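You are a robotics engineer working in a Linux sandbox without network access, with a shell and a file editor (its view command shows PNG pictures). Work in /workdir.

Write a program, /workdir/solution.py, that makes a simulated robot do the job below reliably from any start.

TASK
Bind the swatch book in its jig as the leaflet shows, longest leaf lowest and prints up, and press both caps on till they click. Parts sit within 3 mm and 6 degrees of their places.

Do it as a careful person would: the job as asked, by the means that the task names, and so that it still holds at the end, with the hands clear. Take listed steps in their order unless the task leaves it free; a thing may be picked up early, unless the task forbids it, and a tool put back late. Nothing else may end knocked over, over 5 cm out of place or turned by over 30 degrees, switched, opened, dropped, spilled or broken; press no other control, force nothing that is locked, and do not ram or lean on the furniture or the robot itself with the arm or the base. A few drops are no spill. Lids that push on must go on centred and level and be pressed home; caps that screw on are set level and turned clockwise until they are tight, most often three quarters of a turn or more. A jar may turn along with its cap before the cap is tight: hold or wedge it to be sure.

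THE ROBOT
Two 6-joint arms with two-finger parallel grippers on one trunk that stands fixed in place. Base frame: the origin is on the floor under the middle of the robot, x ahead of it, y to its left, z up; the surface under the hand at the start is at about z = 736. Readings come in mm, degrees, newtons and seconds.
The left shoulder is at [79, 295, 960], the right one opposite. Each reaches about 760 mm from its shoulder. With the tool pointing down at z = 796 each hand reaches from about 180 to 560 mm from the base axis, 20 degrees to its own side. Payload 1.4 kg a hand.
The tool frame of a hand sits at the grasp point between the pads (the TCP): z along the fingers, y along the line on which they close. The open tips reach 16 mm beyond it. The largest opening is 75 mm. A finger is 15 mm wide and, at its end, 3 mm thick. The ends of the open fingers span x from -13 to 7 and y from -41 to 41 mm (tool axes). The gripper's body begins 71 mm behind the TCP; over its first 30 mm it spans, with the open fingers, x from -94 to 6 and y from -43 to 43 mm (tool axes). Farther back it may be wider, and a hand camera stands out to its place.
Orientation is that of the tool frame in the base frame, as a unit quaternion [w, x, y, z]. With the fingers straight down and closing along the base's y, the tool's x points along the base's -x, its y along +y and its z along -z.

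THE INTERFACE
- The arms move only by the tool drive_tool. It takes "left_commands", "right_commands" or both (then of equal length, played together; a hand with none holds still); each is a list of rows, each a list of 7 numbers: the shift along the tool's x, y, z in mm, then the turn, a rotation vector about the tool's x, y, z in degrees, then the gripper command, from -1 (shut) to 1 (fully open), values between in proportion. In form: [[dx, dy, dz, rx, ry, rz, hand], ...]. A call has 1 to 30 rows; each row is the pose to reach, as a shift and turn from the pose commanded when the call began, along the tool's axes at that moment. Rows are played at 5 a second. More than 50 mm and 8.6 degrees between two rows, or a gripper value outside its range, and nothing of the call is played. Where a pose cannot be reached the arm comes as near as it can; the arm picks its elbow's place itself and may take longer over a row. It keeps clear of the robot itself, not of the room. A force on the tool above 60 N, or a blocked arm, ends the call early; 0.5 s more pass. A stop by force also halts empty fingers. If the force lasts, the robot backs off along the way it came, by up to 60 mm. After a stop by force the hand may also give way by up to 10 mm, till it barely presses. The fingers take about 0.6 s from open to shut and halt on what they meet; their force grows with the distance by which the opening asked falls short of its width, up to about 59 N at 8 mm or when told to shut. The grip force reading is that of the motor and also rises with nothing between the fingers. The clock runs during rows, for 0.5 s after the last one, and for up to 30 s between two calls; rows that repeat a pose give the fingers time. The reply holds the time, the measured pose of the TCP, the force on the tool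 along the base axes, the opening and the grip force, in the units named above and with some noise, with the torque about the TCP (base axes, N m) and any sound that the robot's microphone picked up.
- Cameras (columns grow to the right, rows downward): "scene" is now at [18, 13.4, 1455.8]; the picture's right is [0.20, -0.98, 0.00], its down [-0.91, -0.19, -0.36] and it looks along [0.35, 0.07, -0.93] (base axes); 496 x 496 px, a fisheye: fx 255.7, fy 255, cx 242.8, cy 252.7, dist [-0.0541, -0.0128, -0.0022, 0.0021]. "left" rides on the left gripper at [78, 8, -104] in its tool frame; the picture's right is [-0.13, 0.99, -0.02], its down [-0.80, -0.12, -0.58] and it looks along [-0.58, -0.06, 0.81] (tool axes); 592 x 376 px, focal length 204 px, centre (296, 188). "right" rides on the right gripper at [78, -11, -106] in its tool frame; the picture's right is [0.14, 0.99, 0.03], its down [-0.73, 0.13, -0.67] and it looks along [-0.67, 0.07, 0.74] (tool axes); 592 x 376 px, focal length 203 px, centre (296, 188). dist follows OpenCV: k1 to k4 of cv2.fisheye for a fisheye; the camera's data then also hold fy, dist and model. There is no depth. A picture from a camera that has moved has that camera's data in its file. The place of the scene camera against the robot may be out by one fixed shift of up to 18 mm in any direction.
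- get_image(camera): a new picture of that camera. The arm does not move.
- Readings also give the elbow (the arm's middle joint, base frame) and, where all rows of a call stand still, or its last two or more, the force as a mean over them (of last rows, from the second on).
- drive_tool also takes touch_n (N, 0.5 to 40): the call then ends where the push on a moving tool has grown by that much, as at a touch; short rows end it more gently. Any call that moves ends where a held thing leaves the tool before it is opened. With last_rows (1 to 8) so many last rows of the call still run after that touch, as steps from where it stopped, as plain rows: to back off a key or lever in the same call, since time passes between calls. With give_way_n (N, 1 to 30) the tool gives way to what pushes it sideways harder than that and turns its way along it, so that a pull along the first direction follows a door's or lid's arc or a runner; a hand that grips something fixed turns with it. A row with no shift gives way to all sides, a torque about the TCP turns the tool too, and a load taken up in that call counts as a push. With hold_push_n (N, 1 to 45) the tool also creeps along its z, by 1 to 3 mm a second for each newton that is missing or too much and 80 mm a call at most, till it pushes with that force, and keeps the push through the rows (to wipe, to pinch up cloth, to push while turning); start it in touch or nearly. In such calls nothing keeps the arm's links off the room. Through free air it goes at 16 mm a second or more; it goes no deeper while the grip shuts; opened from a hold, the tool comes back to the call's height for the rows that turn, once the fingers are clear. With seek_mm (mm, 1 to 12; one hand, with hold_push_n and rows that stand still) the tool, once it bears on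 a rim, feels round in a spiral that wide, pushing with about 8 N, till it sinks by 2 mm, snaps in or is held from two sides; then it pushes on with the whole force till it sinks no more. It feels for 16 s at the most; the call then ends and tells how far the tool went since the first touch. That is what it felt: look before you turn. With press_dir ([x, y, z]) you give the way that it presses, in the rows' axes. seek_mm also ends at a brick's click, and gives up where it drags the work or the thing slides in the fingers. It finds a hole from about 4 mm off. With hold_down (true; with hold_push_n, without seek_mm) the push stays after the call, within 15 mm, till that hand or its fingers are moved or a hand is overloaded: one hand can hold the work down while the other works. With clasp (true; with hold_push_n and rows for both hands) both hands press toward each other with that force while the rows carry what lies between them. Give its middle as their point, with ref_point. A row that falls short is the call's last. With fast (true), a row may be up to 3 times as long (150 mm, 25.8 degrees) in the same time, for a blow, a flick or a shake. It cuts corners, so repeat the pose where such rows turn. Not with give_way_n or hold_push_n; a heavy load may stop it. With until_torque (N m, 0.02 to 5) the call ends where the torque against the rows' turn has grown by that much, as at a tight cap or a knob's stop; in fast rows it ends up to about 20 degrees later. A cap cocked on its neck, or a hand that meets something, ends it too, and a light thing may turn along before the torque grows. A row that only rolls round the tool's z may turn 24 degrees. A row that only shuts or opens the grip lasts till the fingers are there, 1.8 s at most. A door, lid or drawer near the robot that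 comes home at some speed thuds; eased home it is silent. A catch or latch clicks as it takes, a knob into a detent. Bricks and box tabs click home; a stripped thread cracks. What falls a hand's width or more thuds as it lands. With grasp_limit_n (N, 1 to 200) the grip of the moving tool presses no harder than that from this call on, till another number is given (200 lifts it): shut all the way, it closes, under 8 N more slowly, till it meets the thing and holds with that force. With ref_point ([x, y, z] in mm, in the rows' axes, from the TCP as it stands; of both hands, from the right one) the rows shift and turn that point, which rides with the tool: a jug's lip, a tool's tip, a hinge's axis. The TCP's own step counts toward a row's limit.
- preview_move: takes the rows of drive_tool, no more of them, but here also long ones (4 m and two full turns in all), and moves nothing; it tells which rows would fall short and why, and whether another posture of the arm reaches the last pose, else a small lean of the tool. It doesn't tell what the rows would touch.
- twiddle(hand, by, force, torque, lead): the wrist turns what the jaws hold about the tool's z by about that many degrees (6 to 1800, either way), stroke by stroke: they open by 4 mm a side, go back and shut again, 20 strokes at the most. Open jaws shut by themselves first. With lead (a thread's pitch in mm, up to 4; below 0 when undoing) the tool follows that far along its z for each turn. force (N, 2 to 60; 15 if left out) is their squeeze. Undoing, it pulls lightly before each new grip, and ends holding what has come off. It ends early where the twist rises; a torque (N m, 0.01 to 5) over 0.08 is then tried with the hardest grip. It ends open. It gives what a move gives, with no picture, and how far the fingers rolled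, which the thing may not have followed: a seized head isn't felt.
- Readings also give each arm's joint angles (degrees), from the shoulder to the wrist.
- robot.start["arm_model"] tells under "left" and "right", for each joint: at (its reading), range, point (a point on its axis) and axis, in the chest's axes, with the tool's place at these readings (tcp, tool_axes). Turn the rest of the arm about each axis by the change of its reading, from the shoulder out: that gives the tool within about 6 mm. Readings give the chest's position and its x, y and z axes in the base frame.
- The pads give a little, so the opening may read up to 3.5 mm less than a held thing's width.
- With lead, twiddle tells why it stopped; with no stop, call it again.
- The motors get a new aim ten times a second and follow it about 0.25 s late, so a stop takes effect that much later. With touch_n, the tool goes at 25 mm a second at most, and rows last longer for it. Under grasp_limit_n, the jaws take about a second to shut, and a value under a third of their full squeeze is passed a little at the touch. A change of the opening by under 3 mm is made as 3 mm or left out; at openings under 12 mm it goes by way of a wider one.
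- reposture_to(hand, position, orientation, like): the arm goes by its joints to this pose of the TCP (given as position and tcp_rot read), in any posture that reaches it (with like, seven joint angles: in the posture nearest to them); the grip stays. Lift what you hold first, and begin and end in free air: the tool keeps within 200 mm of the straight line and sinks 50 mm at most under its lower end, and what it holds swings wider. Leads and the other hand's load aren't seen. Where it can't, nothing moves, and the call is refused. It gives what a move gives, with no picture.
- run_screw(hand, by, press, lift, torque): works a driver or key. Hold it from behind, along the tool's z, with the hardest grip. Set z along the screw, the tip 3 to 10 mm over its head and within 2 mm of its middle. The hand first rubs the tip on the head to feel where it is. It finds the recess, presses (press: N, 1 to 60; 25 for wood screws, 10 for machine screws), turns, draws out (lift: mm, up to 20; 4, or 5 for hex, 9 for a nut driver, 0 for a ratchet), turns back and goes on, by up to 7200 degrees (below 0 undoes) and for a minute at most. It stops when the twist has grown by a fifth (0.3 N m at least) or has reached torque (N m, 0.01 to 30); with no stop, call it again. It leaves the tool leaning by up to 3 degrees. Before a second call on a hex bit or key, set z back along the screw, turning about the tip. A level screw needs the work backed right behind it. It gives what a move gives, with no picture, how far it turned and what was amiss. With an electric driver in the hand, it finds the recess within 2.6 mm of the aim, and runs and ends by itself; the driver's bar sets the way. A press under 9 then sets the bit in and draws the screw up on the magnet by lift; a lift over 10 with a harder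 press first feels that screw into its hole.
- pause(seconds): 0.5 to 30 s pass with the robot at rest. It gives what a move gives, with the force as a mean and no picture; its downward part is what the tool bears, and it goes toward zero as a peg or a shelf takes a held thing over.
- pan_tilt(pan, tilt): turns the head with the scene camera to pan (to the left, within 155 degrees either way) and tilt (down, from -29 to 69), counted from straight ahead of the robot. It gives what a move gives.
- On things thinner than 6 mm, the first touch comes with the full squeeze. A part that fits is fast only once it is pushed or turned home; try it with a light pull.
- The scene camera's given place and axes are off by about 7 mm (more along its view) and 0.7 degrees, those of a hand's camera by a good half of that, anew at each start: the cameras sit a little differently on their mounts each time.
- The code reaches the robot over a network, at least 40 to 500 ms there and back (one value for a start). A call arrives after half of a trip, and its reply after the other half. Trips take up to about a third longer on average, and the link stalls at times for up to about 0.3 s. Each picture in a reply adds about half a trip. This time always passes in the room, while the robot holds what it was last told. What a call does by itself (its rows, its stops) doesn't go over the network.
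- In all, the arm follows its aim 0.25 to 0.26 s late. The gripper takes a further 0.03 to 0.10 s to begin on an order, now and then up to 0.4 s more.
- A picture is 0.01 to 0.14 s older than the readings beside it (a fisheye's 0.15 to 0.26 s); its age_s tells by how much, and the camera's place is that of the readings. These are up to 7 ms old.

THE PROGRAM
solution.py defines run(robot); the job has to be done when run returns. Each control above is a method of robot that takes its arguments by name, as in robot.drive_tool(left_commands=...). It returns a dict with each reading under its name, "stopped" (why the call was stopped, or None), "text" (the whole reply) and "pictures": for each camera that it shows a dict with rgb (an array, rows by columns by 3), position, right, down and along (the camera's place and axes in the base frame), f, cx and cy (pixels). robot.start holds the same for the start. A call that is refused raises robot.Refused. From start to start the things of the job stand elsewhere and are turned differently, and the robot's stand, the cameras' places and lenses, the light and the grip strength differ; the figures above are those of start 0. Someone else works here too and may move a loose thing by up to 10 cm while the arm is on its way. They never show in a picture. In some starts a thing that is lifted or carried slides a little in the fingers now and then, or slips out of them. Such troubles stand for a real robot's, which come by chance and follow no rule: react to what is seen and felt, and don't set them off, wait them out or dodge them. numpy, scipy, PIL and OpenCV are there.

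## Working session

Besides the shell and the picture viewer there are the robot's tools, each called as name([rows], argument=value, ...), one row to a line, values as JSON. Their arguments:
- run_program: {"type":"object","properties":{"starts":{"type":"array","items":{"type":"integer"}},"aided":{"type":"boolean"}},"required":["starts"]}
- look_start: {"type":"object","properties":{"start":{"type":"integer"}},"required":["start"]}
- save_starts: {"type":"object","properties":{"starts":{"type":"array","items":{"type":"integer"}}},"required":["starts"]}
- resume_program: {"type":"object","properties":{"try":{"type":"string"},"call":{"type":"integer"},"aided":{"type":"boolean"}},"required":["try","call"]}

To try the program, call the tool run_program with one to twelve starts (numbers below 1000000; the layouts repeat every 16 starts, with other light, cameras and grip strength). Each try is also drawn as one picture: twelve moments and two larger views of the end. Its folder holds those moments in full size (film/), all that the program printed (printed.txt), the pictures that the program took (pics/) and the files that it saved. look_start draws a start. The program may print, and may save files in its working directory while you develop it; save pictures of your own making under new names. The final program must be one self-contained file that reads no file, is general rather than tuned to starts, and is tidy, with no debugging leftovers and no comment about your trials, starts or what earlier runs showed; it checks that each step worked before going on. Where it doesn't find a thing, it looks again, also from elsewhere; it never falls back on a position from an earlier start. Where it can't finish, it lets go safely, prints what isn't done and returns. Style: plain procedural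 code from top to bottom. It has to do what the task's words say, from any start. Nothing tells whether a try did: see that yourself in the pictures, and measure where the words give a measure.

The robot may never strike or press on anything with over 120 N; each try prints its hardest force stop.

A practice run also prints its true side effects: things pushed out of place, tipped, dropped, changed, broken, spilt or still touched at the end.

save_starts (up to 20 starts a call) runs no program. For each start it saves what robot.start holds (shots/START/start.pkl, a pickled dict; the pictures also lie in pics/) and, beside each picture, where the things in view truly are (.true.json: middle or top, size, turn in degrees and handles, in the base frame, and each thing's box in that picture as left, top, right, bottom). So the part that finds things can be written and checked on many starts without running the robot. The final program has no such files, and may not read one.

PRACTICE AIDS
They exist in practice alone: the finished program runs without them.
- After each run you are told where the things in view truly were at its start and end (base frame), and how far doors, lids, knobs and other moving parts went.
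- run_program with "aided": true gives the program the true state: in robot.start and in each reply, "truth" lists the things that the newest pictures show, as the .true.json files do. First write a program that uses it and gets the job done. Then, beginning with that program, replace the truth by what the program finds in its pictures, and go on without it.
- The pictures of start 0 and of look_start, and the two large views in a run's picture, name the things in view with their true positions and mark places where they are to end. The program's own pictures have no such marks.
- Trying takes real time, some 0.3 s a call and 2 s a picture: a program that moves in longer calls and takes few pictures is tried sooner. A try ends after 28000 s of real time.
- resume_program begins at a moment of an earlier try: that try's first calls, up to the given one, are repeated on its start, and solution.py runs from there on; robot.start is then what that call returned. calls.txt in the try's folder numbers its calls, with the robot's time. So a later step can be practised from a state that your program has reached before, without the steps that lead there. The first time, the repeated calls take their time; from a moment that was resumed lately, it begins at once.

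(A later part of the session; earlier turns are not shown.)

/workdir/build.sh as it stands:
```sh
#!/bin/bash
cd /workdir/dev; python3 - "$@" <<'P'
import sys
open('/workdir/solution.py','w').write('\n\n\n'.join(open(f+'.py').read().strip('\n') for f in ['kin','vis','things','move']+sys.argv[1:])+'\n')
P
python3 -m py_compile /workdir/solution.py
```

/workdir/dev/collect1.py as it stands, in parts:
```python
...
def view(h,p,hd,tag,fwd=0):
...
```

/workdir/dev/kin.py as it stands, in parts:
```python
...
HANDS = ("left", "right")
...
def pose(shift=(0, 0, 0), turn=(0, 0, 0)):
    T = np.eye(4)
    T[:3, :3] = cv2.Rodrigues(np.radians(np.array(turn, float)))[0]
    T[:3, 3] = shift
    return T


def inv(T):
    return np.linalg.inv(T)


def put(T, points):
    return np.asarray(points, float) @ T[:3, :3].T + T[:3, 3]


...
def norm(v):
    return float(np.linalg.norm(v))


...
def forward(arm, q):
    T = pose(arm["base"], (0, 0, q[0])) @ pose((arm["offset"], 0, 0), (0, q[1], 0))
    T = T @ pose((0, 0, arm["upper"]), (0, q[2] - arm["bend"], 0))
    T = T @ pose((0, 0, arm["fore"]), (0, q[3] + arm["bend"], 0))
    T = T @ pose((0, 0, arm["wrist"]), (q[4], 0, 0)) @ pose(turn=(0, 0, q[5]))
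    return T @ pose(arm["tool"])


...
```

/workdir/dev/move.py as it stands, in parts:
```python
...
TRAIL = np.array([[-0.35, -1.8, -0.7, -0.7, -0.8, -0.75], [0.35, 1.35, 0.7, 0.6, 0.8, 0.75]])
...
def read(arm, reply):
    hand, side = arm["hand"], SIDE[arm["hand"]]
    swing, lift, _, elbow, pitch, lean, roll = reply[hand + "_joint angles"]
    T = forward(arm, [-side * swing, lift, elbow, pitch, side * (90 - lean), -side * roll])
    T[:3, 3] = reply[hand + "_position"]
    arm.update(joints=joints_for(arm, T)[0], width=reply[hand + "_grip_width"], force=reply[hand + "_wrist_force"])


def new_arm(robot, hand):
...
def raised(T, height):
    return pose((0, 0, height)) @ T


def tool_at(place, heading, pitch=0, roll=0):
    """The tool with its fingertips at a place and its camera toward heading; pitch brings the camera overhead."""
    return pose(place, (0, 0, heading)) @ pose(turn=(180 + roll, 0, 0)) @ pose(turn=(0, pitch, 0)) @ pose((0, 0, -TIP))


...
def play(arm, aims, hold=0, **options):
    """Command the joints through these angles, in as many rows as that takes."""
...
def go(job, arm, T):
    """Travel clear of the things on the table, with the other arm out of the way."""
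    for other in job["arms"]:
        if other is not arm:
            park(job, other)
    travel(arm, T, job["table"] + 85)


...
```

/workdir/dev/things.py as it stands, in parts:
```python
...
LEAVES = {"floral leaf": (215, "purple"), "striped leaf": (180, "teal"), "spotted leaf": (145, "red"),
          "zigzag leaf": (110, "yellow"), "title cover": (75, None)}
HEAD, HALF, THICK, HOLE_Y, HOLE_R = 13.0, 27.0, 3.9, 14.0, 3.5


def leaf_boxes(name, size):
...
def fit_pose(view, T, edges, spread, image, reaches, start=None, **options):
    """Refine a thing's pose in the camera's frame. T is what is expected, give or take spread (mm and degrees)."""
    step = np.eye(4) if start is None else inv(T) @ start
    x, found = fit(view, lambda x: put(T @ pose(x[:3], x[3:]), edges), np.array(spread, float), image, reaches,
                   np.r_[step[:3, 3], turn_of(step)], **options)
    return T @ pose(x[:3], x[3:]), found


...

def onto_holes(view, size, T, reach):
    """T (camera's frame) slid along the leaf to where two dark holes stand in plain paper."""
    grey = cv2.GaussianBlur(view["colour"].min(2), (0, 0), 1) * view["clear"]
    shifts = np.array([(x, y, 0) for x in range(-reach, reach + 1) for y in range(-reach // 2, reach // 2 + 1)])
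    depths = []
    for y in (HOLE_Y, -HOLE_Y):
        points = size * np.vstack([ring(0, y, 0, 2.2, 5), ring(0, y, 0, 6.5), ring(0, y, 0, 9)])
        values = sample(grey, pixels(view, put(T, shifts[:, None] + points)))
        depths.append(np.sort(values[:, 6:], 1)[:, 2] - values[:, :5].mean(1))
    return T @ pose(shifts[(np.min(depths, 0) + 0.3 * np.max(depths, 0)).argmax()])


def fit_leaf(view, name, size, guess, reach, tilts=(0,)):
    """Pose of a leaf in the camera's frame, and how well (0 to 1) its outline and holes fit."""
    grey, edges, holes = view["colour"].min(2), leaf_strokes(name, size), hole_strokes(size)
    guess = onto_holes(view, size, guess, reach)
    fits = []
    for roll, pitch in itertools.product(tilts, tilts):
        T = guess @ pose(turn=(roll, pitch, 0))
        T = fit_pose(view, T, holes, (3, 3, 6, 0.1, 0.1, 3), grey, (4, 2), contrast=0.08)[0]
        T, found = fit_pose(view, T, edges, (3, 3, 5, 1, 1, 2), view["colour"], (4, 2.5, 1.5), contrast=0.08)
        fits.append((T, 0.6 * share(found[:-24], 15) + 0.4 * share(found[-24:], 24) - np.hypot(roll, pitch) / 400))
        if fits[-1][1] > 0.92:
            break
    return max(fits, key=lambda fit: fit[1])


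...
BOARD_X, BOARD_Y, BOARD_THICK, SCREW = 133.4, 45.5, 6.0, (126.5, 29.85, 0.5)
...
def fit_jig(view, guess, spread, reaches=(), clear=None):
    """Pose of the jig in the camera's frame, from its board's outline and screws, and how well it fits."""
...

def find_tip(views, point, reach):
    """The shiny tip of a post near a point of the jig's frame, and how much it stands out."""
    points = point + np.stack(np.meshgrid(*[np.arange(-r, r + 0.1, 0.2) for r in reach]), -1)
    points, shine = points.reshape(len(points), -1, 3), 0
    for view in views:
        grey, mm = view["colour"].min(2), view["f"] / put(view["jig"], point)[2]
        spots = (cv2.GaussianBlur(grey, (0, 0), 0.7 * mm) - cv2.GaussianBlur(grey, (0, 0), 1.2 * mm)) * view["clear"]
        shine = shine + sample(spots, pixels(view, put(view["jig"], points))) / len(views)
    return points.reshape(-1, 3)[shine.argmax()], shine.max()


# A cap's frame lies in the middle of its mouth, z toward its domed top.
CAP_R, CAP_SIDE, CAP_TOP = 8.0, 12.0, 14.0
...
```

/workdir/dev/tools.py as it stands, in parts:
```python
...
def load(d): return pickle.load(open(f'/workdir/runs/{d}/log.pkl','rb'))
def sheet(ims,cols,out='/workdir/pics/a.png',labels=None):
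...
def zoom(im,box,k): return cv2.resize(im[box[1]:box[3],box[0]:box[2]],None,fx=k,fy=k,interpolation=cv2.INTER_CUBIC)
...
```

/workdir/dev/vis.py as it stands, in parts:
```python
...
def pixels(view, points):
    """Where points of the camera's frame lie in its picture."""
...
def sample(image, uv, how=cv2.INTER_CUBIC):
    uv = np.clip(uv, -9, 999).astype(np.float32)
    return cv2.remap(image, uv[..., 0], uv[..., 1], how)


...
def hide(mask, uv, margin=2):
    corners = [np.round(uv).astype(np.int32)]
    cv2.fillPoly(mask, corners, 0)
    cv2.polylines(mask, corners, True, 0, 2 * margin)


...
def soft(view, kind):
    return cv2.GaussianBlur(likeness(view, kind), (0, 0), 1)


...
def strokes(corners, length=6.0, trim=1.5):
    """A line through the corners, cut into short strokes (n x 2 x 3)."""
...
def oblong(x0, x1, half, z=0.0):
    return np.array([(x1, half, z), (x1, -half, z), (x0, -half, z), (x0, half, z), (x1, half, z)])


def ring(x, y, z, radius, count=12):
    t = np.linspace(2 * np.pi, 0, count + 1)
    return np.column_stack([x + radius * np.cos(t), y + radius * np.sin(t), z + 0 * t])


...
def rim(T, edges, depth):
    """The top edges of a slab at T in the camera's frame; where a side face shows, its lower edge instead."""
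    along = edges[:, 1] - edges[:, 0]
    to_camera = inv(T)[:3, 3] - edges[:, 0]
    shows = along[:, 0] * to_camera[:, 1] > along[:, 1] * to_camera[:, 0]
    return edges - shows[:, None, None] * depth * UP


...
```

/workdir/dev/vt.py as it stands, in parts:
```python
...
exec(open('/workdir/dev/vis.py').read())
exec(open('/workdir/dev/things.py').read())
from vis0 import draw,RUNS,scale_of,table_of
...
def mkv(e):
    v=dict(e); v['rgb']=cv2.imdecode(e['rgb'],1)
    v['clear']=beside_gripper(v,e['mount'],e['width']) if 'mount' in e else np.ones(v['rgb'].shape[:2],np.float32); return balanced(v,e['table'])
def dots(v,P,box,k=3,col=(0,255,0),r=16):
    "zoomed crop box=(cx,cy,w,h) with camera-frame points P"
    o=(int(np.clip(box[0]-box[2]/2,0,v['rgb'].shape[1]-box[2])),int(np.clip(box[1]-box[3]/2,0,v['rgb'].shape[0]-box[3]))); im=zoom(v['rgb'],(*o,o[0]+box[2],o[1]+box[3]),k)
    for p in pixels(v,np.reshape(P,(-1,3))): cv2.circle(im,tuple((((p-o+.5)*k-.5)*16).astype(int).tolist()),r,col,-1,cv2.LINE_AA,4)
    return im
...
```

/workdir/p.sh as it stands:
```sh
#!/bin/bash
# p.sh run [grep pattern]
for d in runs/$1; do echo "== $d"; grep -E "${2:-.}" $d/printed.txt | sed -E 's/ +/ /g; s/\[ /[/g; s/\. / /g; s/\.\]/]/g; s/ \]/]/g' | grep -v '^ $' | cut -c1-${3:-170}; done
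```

```bash
cd /workdir/dev && cat > exp4.py <<'E'
def run(robot):
    job = {"robot": robot, "arms": [new_arm(robot, hand) for hand in HANDS], "table": 740.0, "head_error": np.eye(4), "leaflet": None}
    JOB[:]=[job]; arm=job['arms'][0]; rng=np.random.default_rng(0); R=[]; job['R']=R
    T=tool_at((450,130,830),95,10); go(job,arm,T); mid=TRAIL.mean(0); half=(TRAIL[1]-TRAIL[0])/2
    q=arm['joints']
    for k in range(6):
        r=play(arm,[q+mid],1); print(r['left_position'],r['left_joint angles'],r['left_tcp_rot'],r['left_elbow'],arm['joints'])
    for k in range(3):
        r=robot.get_image(camera='left'); p=r['pictures']['left']; print(p['position'],p['along'],[k for k in r])
    for k in range(3):
        r=robot.pause(seconds=.5); print(r['left_position'],r['left_joint angles'],r['left_elbow'],r['chest position'])
    for js in([1,0],[2,4],[3,5]):
        e=np.zeros(6); e[js]=1; o=[]
        for k in np.arange(1.4,4.5,.2):
            for sg in(1,-1):
                q=arm['joints']; r0=r; r=play(arm,[q+mid,q+mid+sg*e*half*k,q+mid],0); d=np.subtract(r['left_joint angles'],r0['left_joint angles'])[[0,1,3,4,5,6]]*[-1,1,1,1,-1,-1]; o.append(d*sg); R.append({k:v for k,v in r.items() if k.startswith(('left','chest'))})
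        o=np.array(o)
        for j in js:
            for i in (0,1): print('j',j+1,*np.round(o[i::2,j]*10).astype(int))
        print('others',abs(o).max(0))
E
cd .. && ./build.sh exp4 dbg
```

```text
(no output)
```

run_program(starts=[1], aided=true)

```text
start 1: the program ran to its end; ended at 150 s after 110 calls; force stops 0; side effects: none; picture: runs/017_start1/film.png
truly, at the start (base frame, mm): floral swatch leaf middle [445.0, 367.0, 772.0], turned -82.0 degrees; striped swatch leaf middle [531.0, -214.0, 771.0], turned 94.0 degrees; spotted swatch leaf middle [536.0, 379.0, 772.0], turned -82.0 degrees; zigzag swatch leaf middle [354.0, 354.0, 772.0], turned -82.0 degrees; title cover middle [616.0, -205.0, 771.0], turned 96.0 degrees; post cap middle [529.0, 51.0, 755.0], turned 79.0 degrees; post cap middle [348.0, -33.0, 755.0], turned -95.0 degrees; long leaf rest middle [445.0, 367.0, 759.0], turned -82.0 degrees; short leaf rest middle [574.0, -211.0, 759.0], turned -86.0 degrees
truly, at the end (base frame, mm): floral swatch leaf middle [445.0, 367.0, 772.0], turned -82.0 degrees; striped swatch leaf middle [531.0, -214.0, 771.0], turned 94.0 degrees; zigzag swatch leaf middle [354.0, 354.0, 772.0], turned -82.0 degrees; title cover middle [616.0, -205.0, 771.0], turned 96.0 degrees; back cover middle [465.0, 84.0, 770.0], turned -85.0 degrees; long leaf rest middle [445.0, 367.0, 759.0], turned -82.0 degrees; leaflet middle [778.0, 40.0, 876.0], turned -82.0 degrees; short leaf rest middle [574.0, -211.0, 759.0], turned -86.0 degrees
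```

```bash
cd /workdir && ./p.sh '017_*' . 250
```

```text
== runs/017_start1
[449.1, 130.3, 844.8] [31.4, 51.3, 0.0, 64.1, 71.1, 98.0, -53.0] [-0.068, 0.672, 0.735, 0.057] [252.8, 182.1, 1125.1] [-31.41 51.35 64.02 71.13 -8 52.99]
[449.1, 130.4, 844.8] [31.4, 51.3, 0.0, 64.1, 71.1, 98.0, -53.0] [-0.068, 0.672, 0.735, 0.057] [252.8, 182.1, 1125.1] [-31.4 51.34 64.05 71.11 -8 53]
[449.1, 130.4, 844.8] [31.4, 51.3, 0.0, 64.1, 71.1, 98.0, -53.0] [-0.068, 0.672, 0.735, 0.057] [252.8, 182.1, 1125.1] [-31.4 51.34 64.05 71.11 -8 53]
[449.1, 130.4, 844.8] [31.4, 51.3, 0.0, 64.1, 71.1, 98.0, -53.0] [-0.068, 0.672, 0.735, 0.057] [252.8, 182.1, 1125.1] [-31.4 51.34 64.05 71.11 -8 53]
[449.1, 130.4, 844.8] [31.4, 51.3, 0.0, 64.1, 71.1, 98.0, -53.0] [-0.068, 0.672, 0.735, 0.057] [252.8, 182.1, 1125.1] [-31.4 51.34 64.05 71.11 -8 53]
[449.1, 130.4, 844.8] [31.4, 51.3, 0.0, 64.1, 71.1, 98.0, -53.0] [-0.068, 0.672, 0.735, 0.057] [252.8, 182.1, 1125.1] [-31.4 51.34 64.05 71.11 -8 53]
[452.7 192.9 964.1] [-0.05 -0.5 -0.86] ['stopped', 'text', 'taken', 'truth', 'pictures']
[452.7 192.9 964.1] [-0.05 -0.5 -0.86] ['stopped', 'text', 'taken', 'truth', 'pictures']
[452.7 192.9 964.1] [-0.05 -0.5 -0.86] ['stopped', 'text', 'taken', 'truth', 'pictures']
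[449.1, 130.4, 844.8] [31.4, 51.3, 0.0, 64.1, 71.1, 98.0, -53.0] [252.8, 182.1, 1125.1] [-0.0, -0.0, 960.0]
[449.1, 130.4, 844.8] [31.4, 51.3, 0.0, 64.1, 71.1, 98.0, -53.0] [252.8, 182.1, 1125.1] [-0.0, -0.0, 960.0]
[449.1, 130.4, 844.8] [31.4, 51.3, 0.0, 64.1, 71.1, 98.0, -53.0] [252.8, 182.1, 1125.1] [-0.0, -0.0, 960.0]
j 2 0 0 0 2 3 5 10 9 16 8 12 22 23 17 19 18
j 2 0 0 1 1 6 1 5 6 15 17 15 19 18 17 14 19
j 1 1 0 0 -1 1 -1 0 1 1 0 1 3 3 4 5 5
j 1 0 0 0 -2 1 0 2 -1 0 4 1 4 3 3 3 5
others [0.5 2.3 0.3 0.2 0.1 0]
j 3 3 1 1 2 11 1 3 0 3 8 0 0 8 8 9 13
j 3 1 0 1 -1 0 0 1 0 1 2 10 11 15 9 9 5
j 5 0 0 3 4 3 4 5 5 5 6 8 8 8 9 9 11
j 5 0 0 1 1 1 2 2 3 5 4 5 6 7 7 7 7
others [0.2 0.1 1.5 0.1 1.1 0]
j 4 1 0 1 3 1 0 1 5 6 6 7 6 9 6 7 5
j 4 0 0 2 3 2 1 1 1 1 3 3 2 7 1 8 6
j 6 0 1 1 2 3 3 3 5 5 6 6 7 6 6 9 8
j 6 0 0 0 1 2 2 2 3 4 4 4 5 7 7 7 7
others [0.1 0.1 0.1 0.9 0 0.9]
```

```bash
cd /workdir/dev && python3 - <<'E'
from vt import *
D=load('017_start1'); a=D['job']['arms'][0]; E=[];Q=[]
for i,r in enumerate(D['job']['R']):
    sw,li,_,el,pi,le,ro=r['left_joint angles']; q=np.array([-sw,li,el,pi,90-le,-ro]); read(a,r)
    E.append(np.r_[forward(a,q)[:3,3]-r['left_position'],a['joints']-q])
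    if 64<=i<80 or i<8: print(q,r['left_position'],r['chest position'])
print(np.mean(E,0),np.std(E,0))
E
```

```text
[-31.3  51.3  64.1  71.1  -8.   53. ] [449.4, 130.8, 845.0] [-0.0, -0.0, 960.0]
[-31.3  51.3  64.1  71.   -8.   53. ] [449.5, 130.6, 845.1] [-0.0, -0.0, 960.0]
[-31.3  51.3  64.1  71.1  -8.   53. ] [449.4, 130.8, 845.0] [-0.0, -0.0, 960.0]
[-31.3  51.3  64.1  71.   -8.   53. ] [449.5, 130.7, 845.1] [-0.0, -0.0, 960.0]
[-31.3  51.3  64.1  71.1  -8.   53. ] [449.4, 130.9, 844.9] [-0.0, -0.0, 960.0]
[-31.3  51.2  64.1  71.1  -8.   53. ] [449.5, 130.6, 845.6] [-0.0, -0.0, 960.0]
[-31.4  51.4  64.1  71.1  -8.   53. ] [449.1, 130.5, 844.4] [-0.0, -0.0, 960.0]
[-31.2  51.3  64.1  71.   -8.   53. ] [449.7, 131.4, 844.4] [-0.0, -0.0, 960.0]
[-31.4  52.4  65.3  71.   -5.   53. ] [437.7, 127.9, 830.5] [-0.0, -0.0, 960.0]
[-31.3  52.4  65.3  71.   -5.   53. ] [437.8, 128.1, 830.5] [-0.0, -0.0, 960.0]
[-31.3  52.4  65.3  71.   -5.   53.1] [437.8, 128.0, 830.5] [-0.0, -0.0, 960.0]
[-31.4  52.4  65.3  71.   -5.   53.1] [437.8, 127.8, 830.5] [-0.0, -0.0, 960.0]
[-31.4  52.4  65.3  71.1  -5.   53.2] [437.0, 127.9, 830.3] [-0.0, -0.0, 960.0]
[-31.4  52.4  65.4  70.9  -5.   53.2] [437.5, 127.7, 830.2] [-0.0, -0.0, 960.0]
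[-31.4  52.4  65.3  71.2  -5.   53.4] [437.1, 128.2, 830.4] [-0.0, -0.0, 960.0]
[-31.4  52.4  65.4  70.9  -5.   53.3] [437.7, 127.5, 830.2] [-0.0, -0.0, 960.0]
[-31.5  52.4  65.4  71.   -5.   53.6] [437.6, 127.5, 830.3] [-0.0, -0.0, 960.0]
[-31.4  52.4  65.3  70.8  -5.   53.4] [438.3, 126.9, 830.0] [-0.0, -0.0, 960.0]
[-31.4  52.4  65.4  70.8  -5.   53.7] [438.4, 127.2, 830.0] [-0.0, -0.0, 960.0]
[-31.4  52.4  65.3  70.7  -5.   53.5] [438.6, 127.0, 829.9] [-0.0, -0.0, 960.0]
[-31.5  52.4  65.4  70.8  -5.   53.8] [438.1, 126.9, 830.1] [-0.0, -0.0, 960.0]
[-31.5  52.4  65.4  70.7  -5.   53.6] [438.6, 126.7, 829.9] [-0.0, -0.0, 960.0]
[-31.4  52.4  65.4  71.2  -5.   54.1] [437.0, 128.0, 830.5] [-0.0, -0.0, 960.0]
[-31.4  52.4  65.4  71.1  -5.   53.8] [437.2, 127.5, 830.5] [-0.0, -0.0, 960.0]
[ 0.07  0.05 -0.02 -0.01 -0.01  0.01 -0.    0.   -0.01] [0.21 0.25 0.26 0.03 0.06 0.13 0.08 0.   0.03]
```

```bash
cd /workdir/dev
cat > t_post0.py <<'E'
from vt import *
ims=[];lab=[]
for d in ('014_start1','014_start10'):
    D=load(d)
    for e in D['log']:
        sd=' '.join(e.get('said',[]))
        if 'book' in e and not any(k in sd for k in('hover','entered','down')):
            v=mkv(e); b,s=e['book']; P=put(v['jig']@b,s*np.array([(0,14,34),(0,-14,34)])); c=pixels(v,P).mean(0)
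            ims.append(dots(v,P,(c[0],c[1]+4,100,56),3,r=12)); lab.append(e['n'])
sheet(ims,4,labels=lab)
E
python3 t_post0.py
```

```text
(no output)
```

View /workdir/pics/a.png

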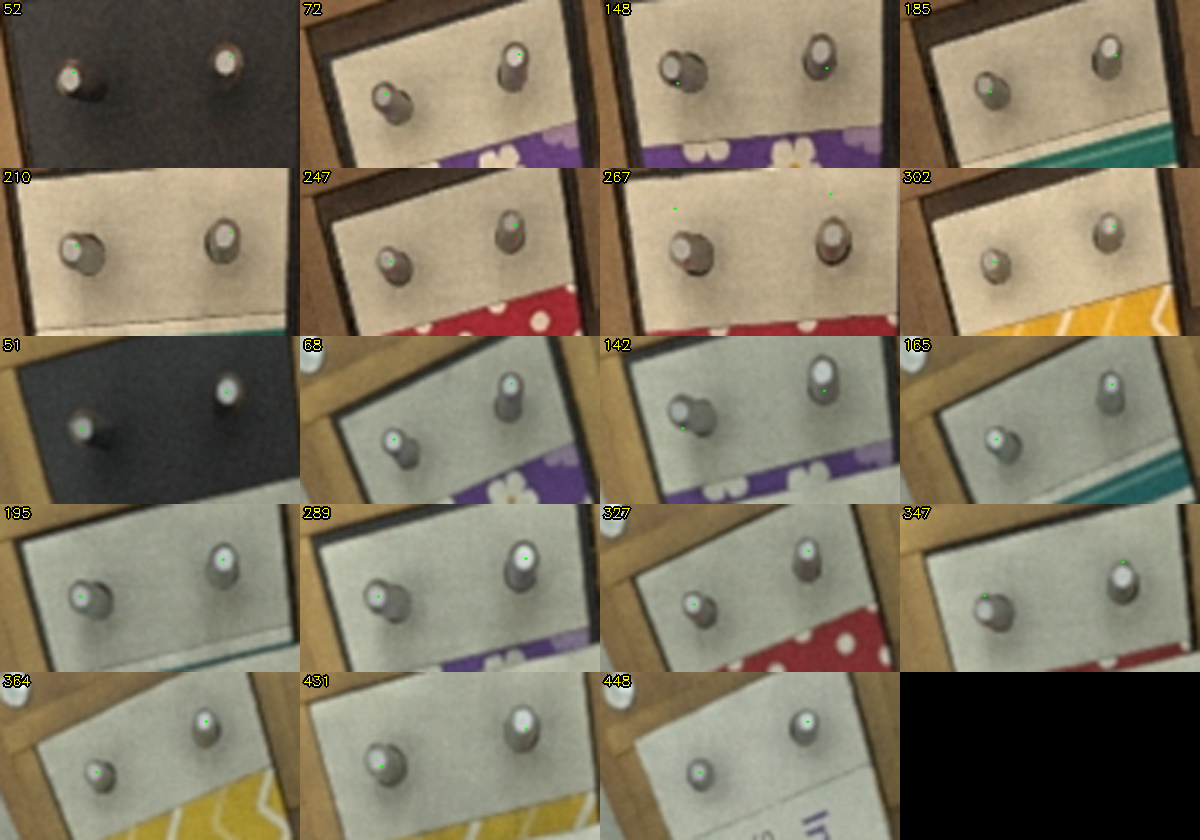

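```bash
cd /workdir/dev && python3 - <<'E'
s=open('things.py').read()
a=s.index('def onto_holes'); b=s.index('def fit_leaf')
s=s[:a]+'''def onto_spots(view, T, image, centres, radii, reach, step=1.0):
    """T (camera's frame) slid in its plane to where round spots are darker than all about them, and by how much."""
    shifts = np.array([(x, y, 0) for x, y in itertools.product(*[np.arange(-r, r + step / 2, step) for r in reach])])
    depths = []
    for centre in centres:
        points = np.vstack([ring(*centre, radii[0], 5)] + [ring(*centre, radius) for radius in radii[1:]])
        uv = pixels(view, put(T, shifts[:, None] + points))
        values, seen = sample(image, uv), sample(view["clear"], uv, cv2.INTER_NEAREST).min(1)
        depths.append(seen * np.maximum(np.sort(values[:, 6:], 1)[:, 1:4].mean(1) - values[:, :5].mean(1), 0))
    score = np.min(depths, 0) + 0.3 * np.max(depths, 0) - 1e-4 * np.linalg.norm(shifts, axis=1)
    return T @ pose(shifts[score.argmax()]), score.max()


'''+s[b:]
s=s.replace('''    guess = onto_holes(view, size, guess, reach)
''','''    guess = onto_spots(view, guess, cv2.GaussianBlur(grey, (0, 0), 1), size * PAIR, (2.2, 6.5, 9), (reach, reach / 2))[0]
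''')
s=s.replace('''13.0, 27.0, 3.9, 14.0, 3.5
''','''13.0, 27.0, 3.9, 14.0, 3.5
PAIR = np.array([(0, HOLE_Y, 0), (0, -HOLE_Y, 0)])
''')
a=s.index('def find_tip'); b=s.index("# A cap's frame")
s=s[:a]+'''def fit_tips(view, size, guess, reach, which=(0, 1)):
    """Pose (camera's frame) of the point midway between the posts' shiny tips, and how much they stand out."""
    grey, centres = view["colour"].min(2), size * PAIR[list(which)]
    T, shine = onto_spots(view, guess, -cv2.GaussianBlur(grey, (0, 0), 0.6), centres, (0.7, 2.2), (reach, reach), 0.2)
    rims = np.concatenate([strokes(ring(*centre, 1.5), trim=0) for centre in centres])
    return fit_pose(view, T, rims, (0.5, 0.5, 0.01, 0.01, 0.01, 0.01), grey, (1.5, 1), contrast=0.06)[0], shine


'''+s[b:]
open('things.py','w').write(s)
E
cat > t_post0.py <<'E'
from vt import *
ims=[];lab=[];rng=np.random.default_rng(0)
for d in ('014_start1','014_start10','013_start11','013_start15','013_start7'):
    D=load(d)
    for e in D['log']:
        sd=' '.join(e.get('said',[]))
        if d[2]=='3' and e is D['log'][-2]: s={'1':1.055,'5':1.071,'7':.934}[d[-1]]; b=D['job']['posts'].copy(); b[2,3]=4*(s>1.02); e['book']=b,s
        if 'book' in e and not any(k in sd for k in('hover','entered','down')):
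            v=mkv(e); b,s=e['book']
            if 'bound' not in sd and 'leaf' in e: hide(v['clear'],pixels(v,put(e['leaf'][1],s*oblong(13-LEAVES[e['leaf'][0]][0],13,27,-2))),4)
            g=v['jig']@pose(rng.normal(0,2.5,3))
            g,sc=onto_spots(v,g,soft(v,'wood'),np.array(SCREW)*[(1,1,1),(1,-1,1)],(2,5.6),(14,14))
            J,q=fit_jig(v,g,(3,3,4,.7,.7,1),(5,3))
            T,sh=fit_tips(v,s,J@raised(b,34*s),4)
            P=put(T,s*PAIR); c=pixels(v,P).mean(0)
            ims.append(dots(v,P,(c[0],c[1]+4,84,48),3,r=12)); lab.append(e['n']); print(d,e['n'],'%.2f %.2f %.2f'%(sc,q,sh),(inv(J)@T)[:2,3])
sheet(ims,5,labels=lab)
E
python3 t_post0.py
```

```text
014_start1 52 0.00 1.00 0.62 [89.48  0.31]
014_start1 72 0.00 0.86 0.07 [86.48 -1.3 ]
014_start1 148 0.00 0.94 0.31 [89.78  0.33]
014_start1 185 0.00 0.96 0.28 [93.61  0.48]
014_start1 210 0.00 0.85 0.00 [86.1   0.85]
014_start1 247 0.02 0.52 0.02 [89.7  -3.82]
014_start1 267 0.00 0.67 0.00 [93.03 -1.66]
014_start1 302 0.00 0.95 0.14 [90.85  0.17]
014_start10 51 0.00 0.93 0.56 [95.64 -0.86]
014_start10 68 0.25 0.93 0.40 [95.26  0.27]
014_start10 142 0.00 0.63 0.26 [99.83 -0.21]
014_start10 165 0.23 0.81 0.38 [95.66 -0.03]
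014_start10 195 0.00 0.81 0.40 [95.49 -0.78]
014_start10 289 0.00 0.73 0.37 [91.88  0.1 ]
014_start10 327 0.24 0.94 0.36 [95.6  -0.02]
014_start10 347 0.05 0.47 0.28 [98.84 -0.09]
014_start10 364 0.23 0.92 0.29 [95.71  0.28]
014_start10 431 0.00 0.63 0.35 [98.82  0.33]
014_start10 448 0.22 0.97 0.35 [95.61 -0.02]
013_start11 28 1.06 0.96 0.51 [92.89 -8.4 ]
013_start15 33 0.18 0.74 0.48 [113.54  14.68]
013_start7 29 0.87 1.00 0.32 [89.08 -0.42]
```

```bash
cd /workdir/dev && cat > t_x.py <<'E'
from vt import *
ims=[]
for d,n in (('014_start1',267),('014_start10',142)):
    e=[e for e in load(d)['log'] if e['n']==n][0]; v=mkv(e)
    P=np.concatenate([rim(v['jig'],strokes(oblong(-BOARD_X, BOARD_X, BOARD_Y), 8, 3),6)[:,0],ring(*SCREW,4),ring(*SCREW,4)*[1,-1,1]])
    ims+=[dots(v,put(v['jig'],P),(296,0,300,220),2),zoom(255*soft(v,'wood'),(146,0,446,220),2)]
sheet(ims,2)
E
python3 t_x.py
```

```text
(no output)
```

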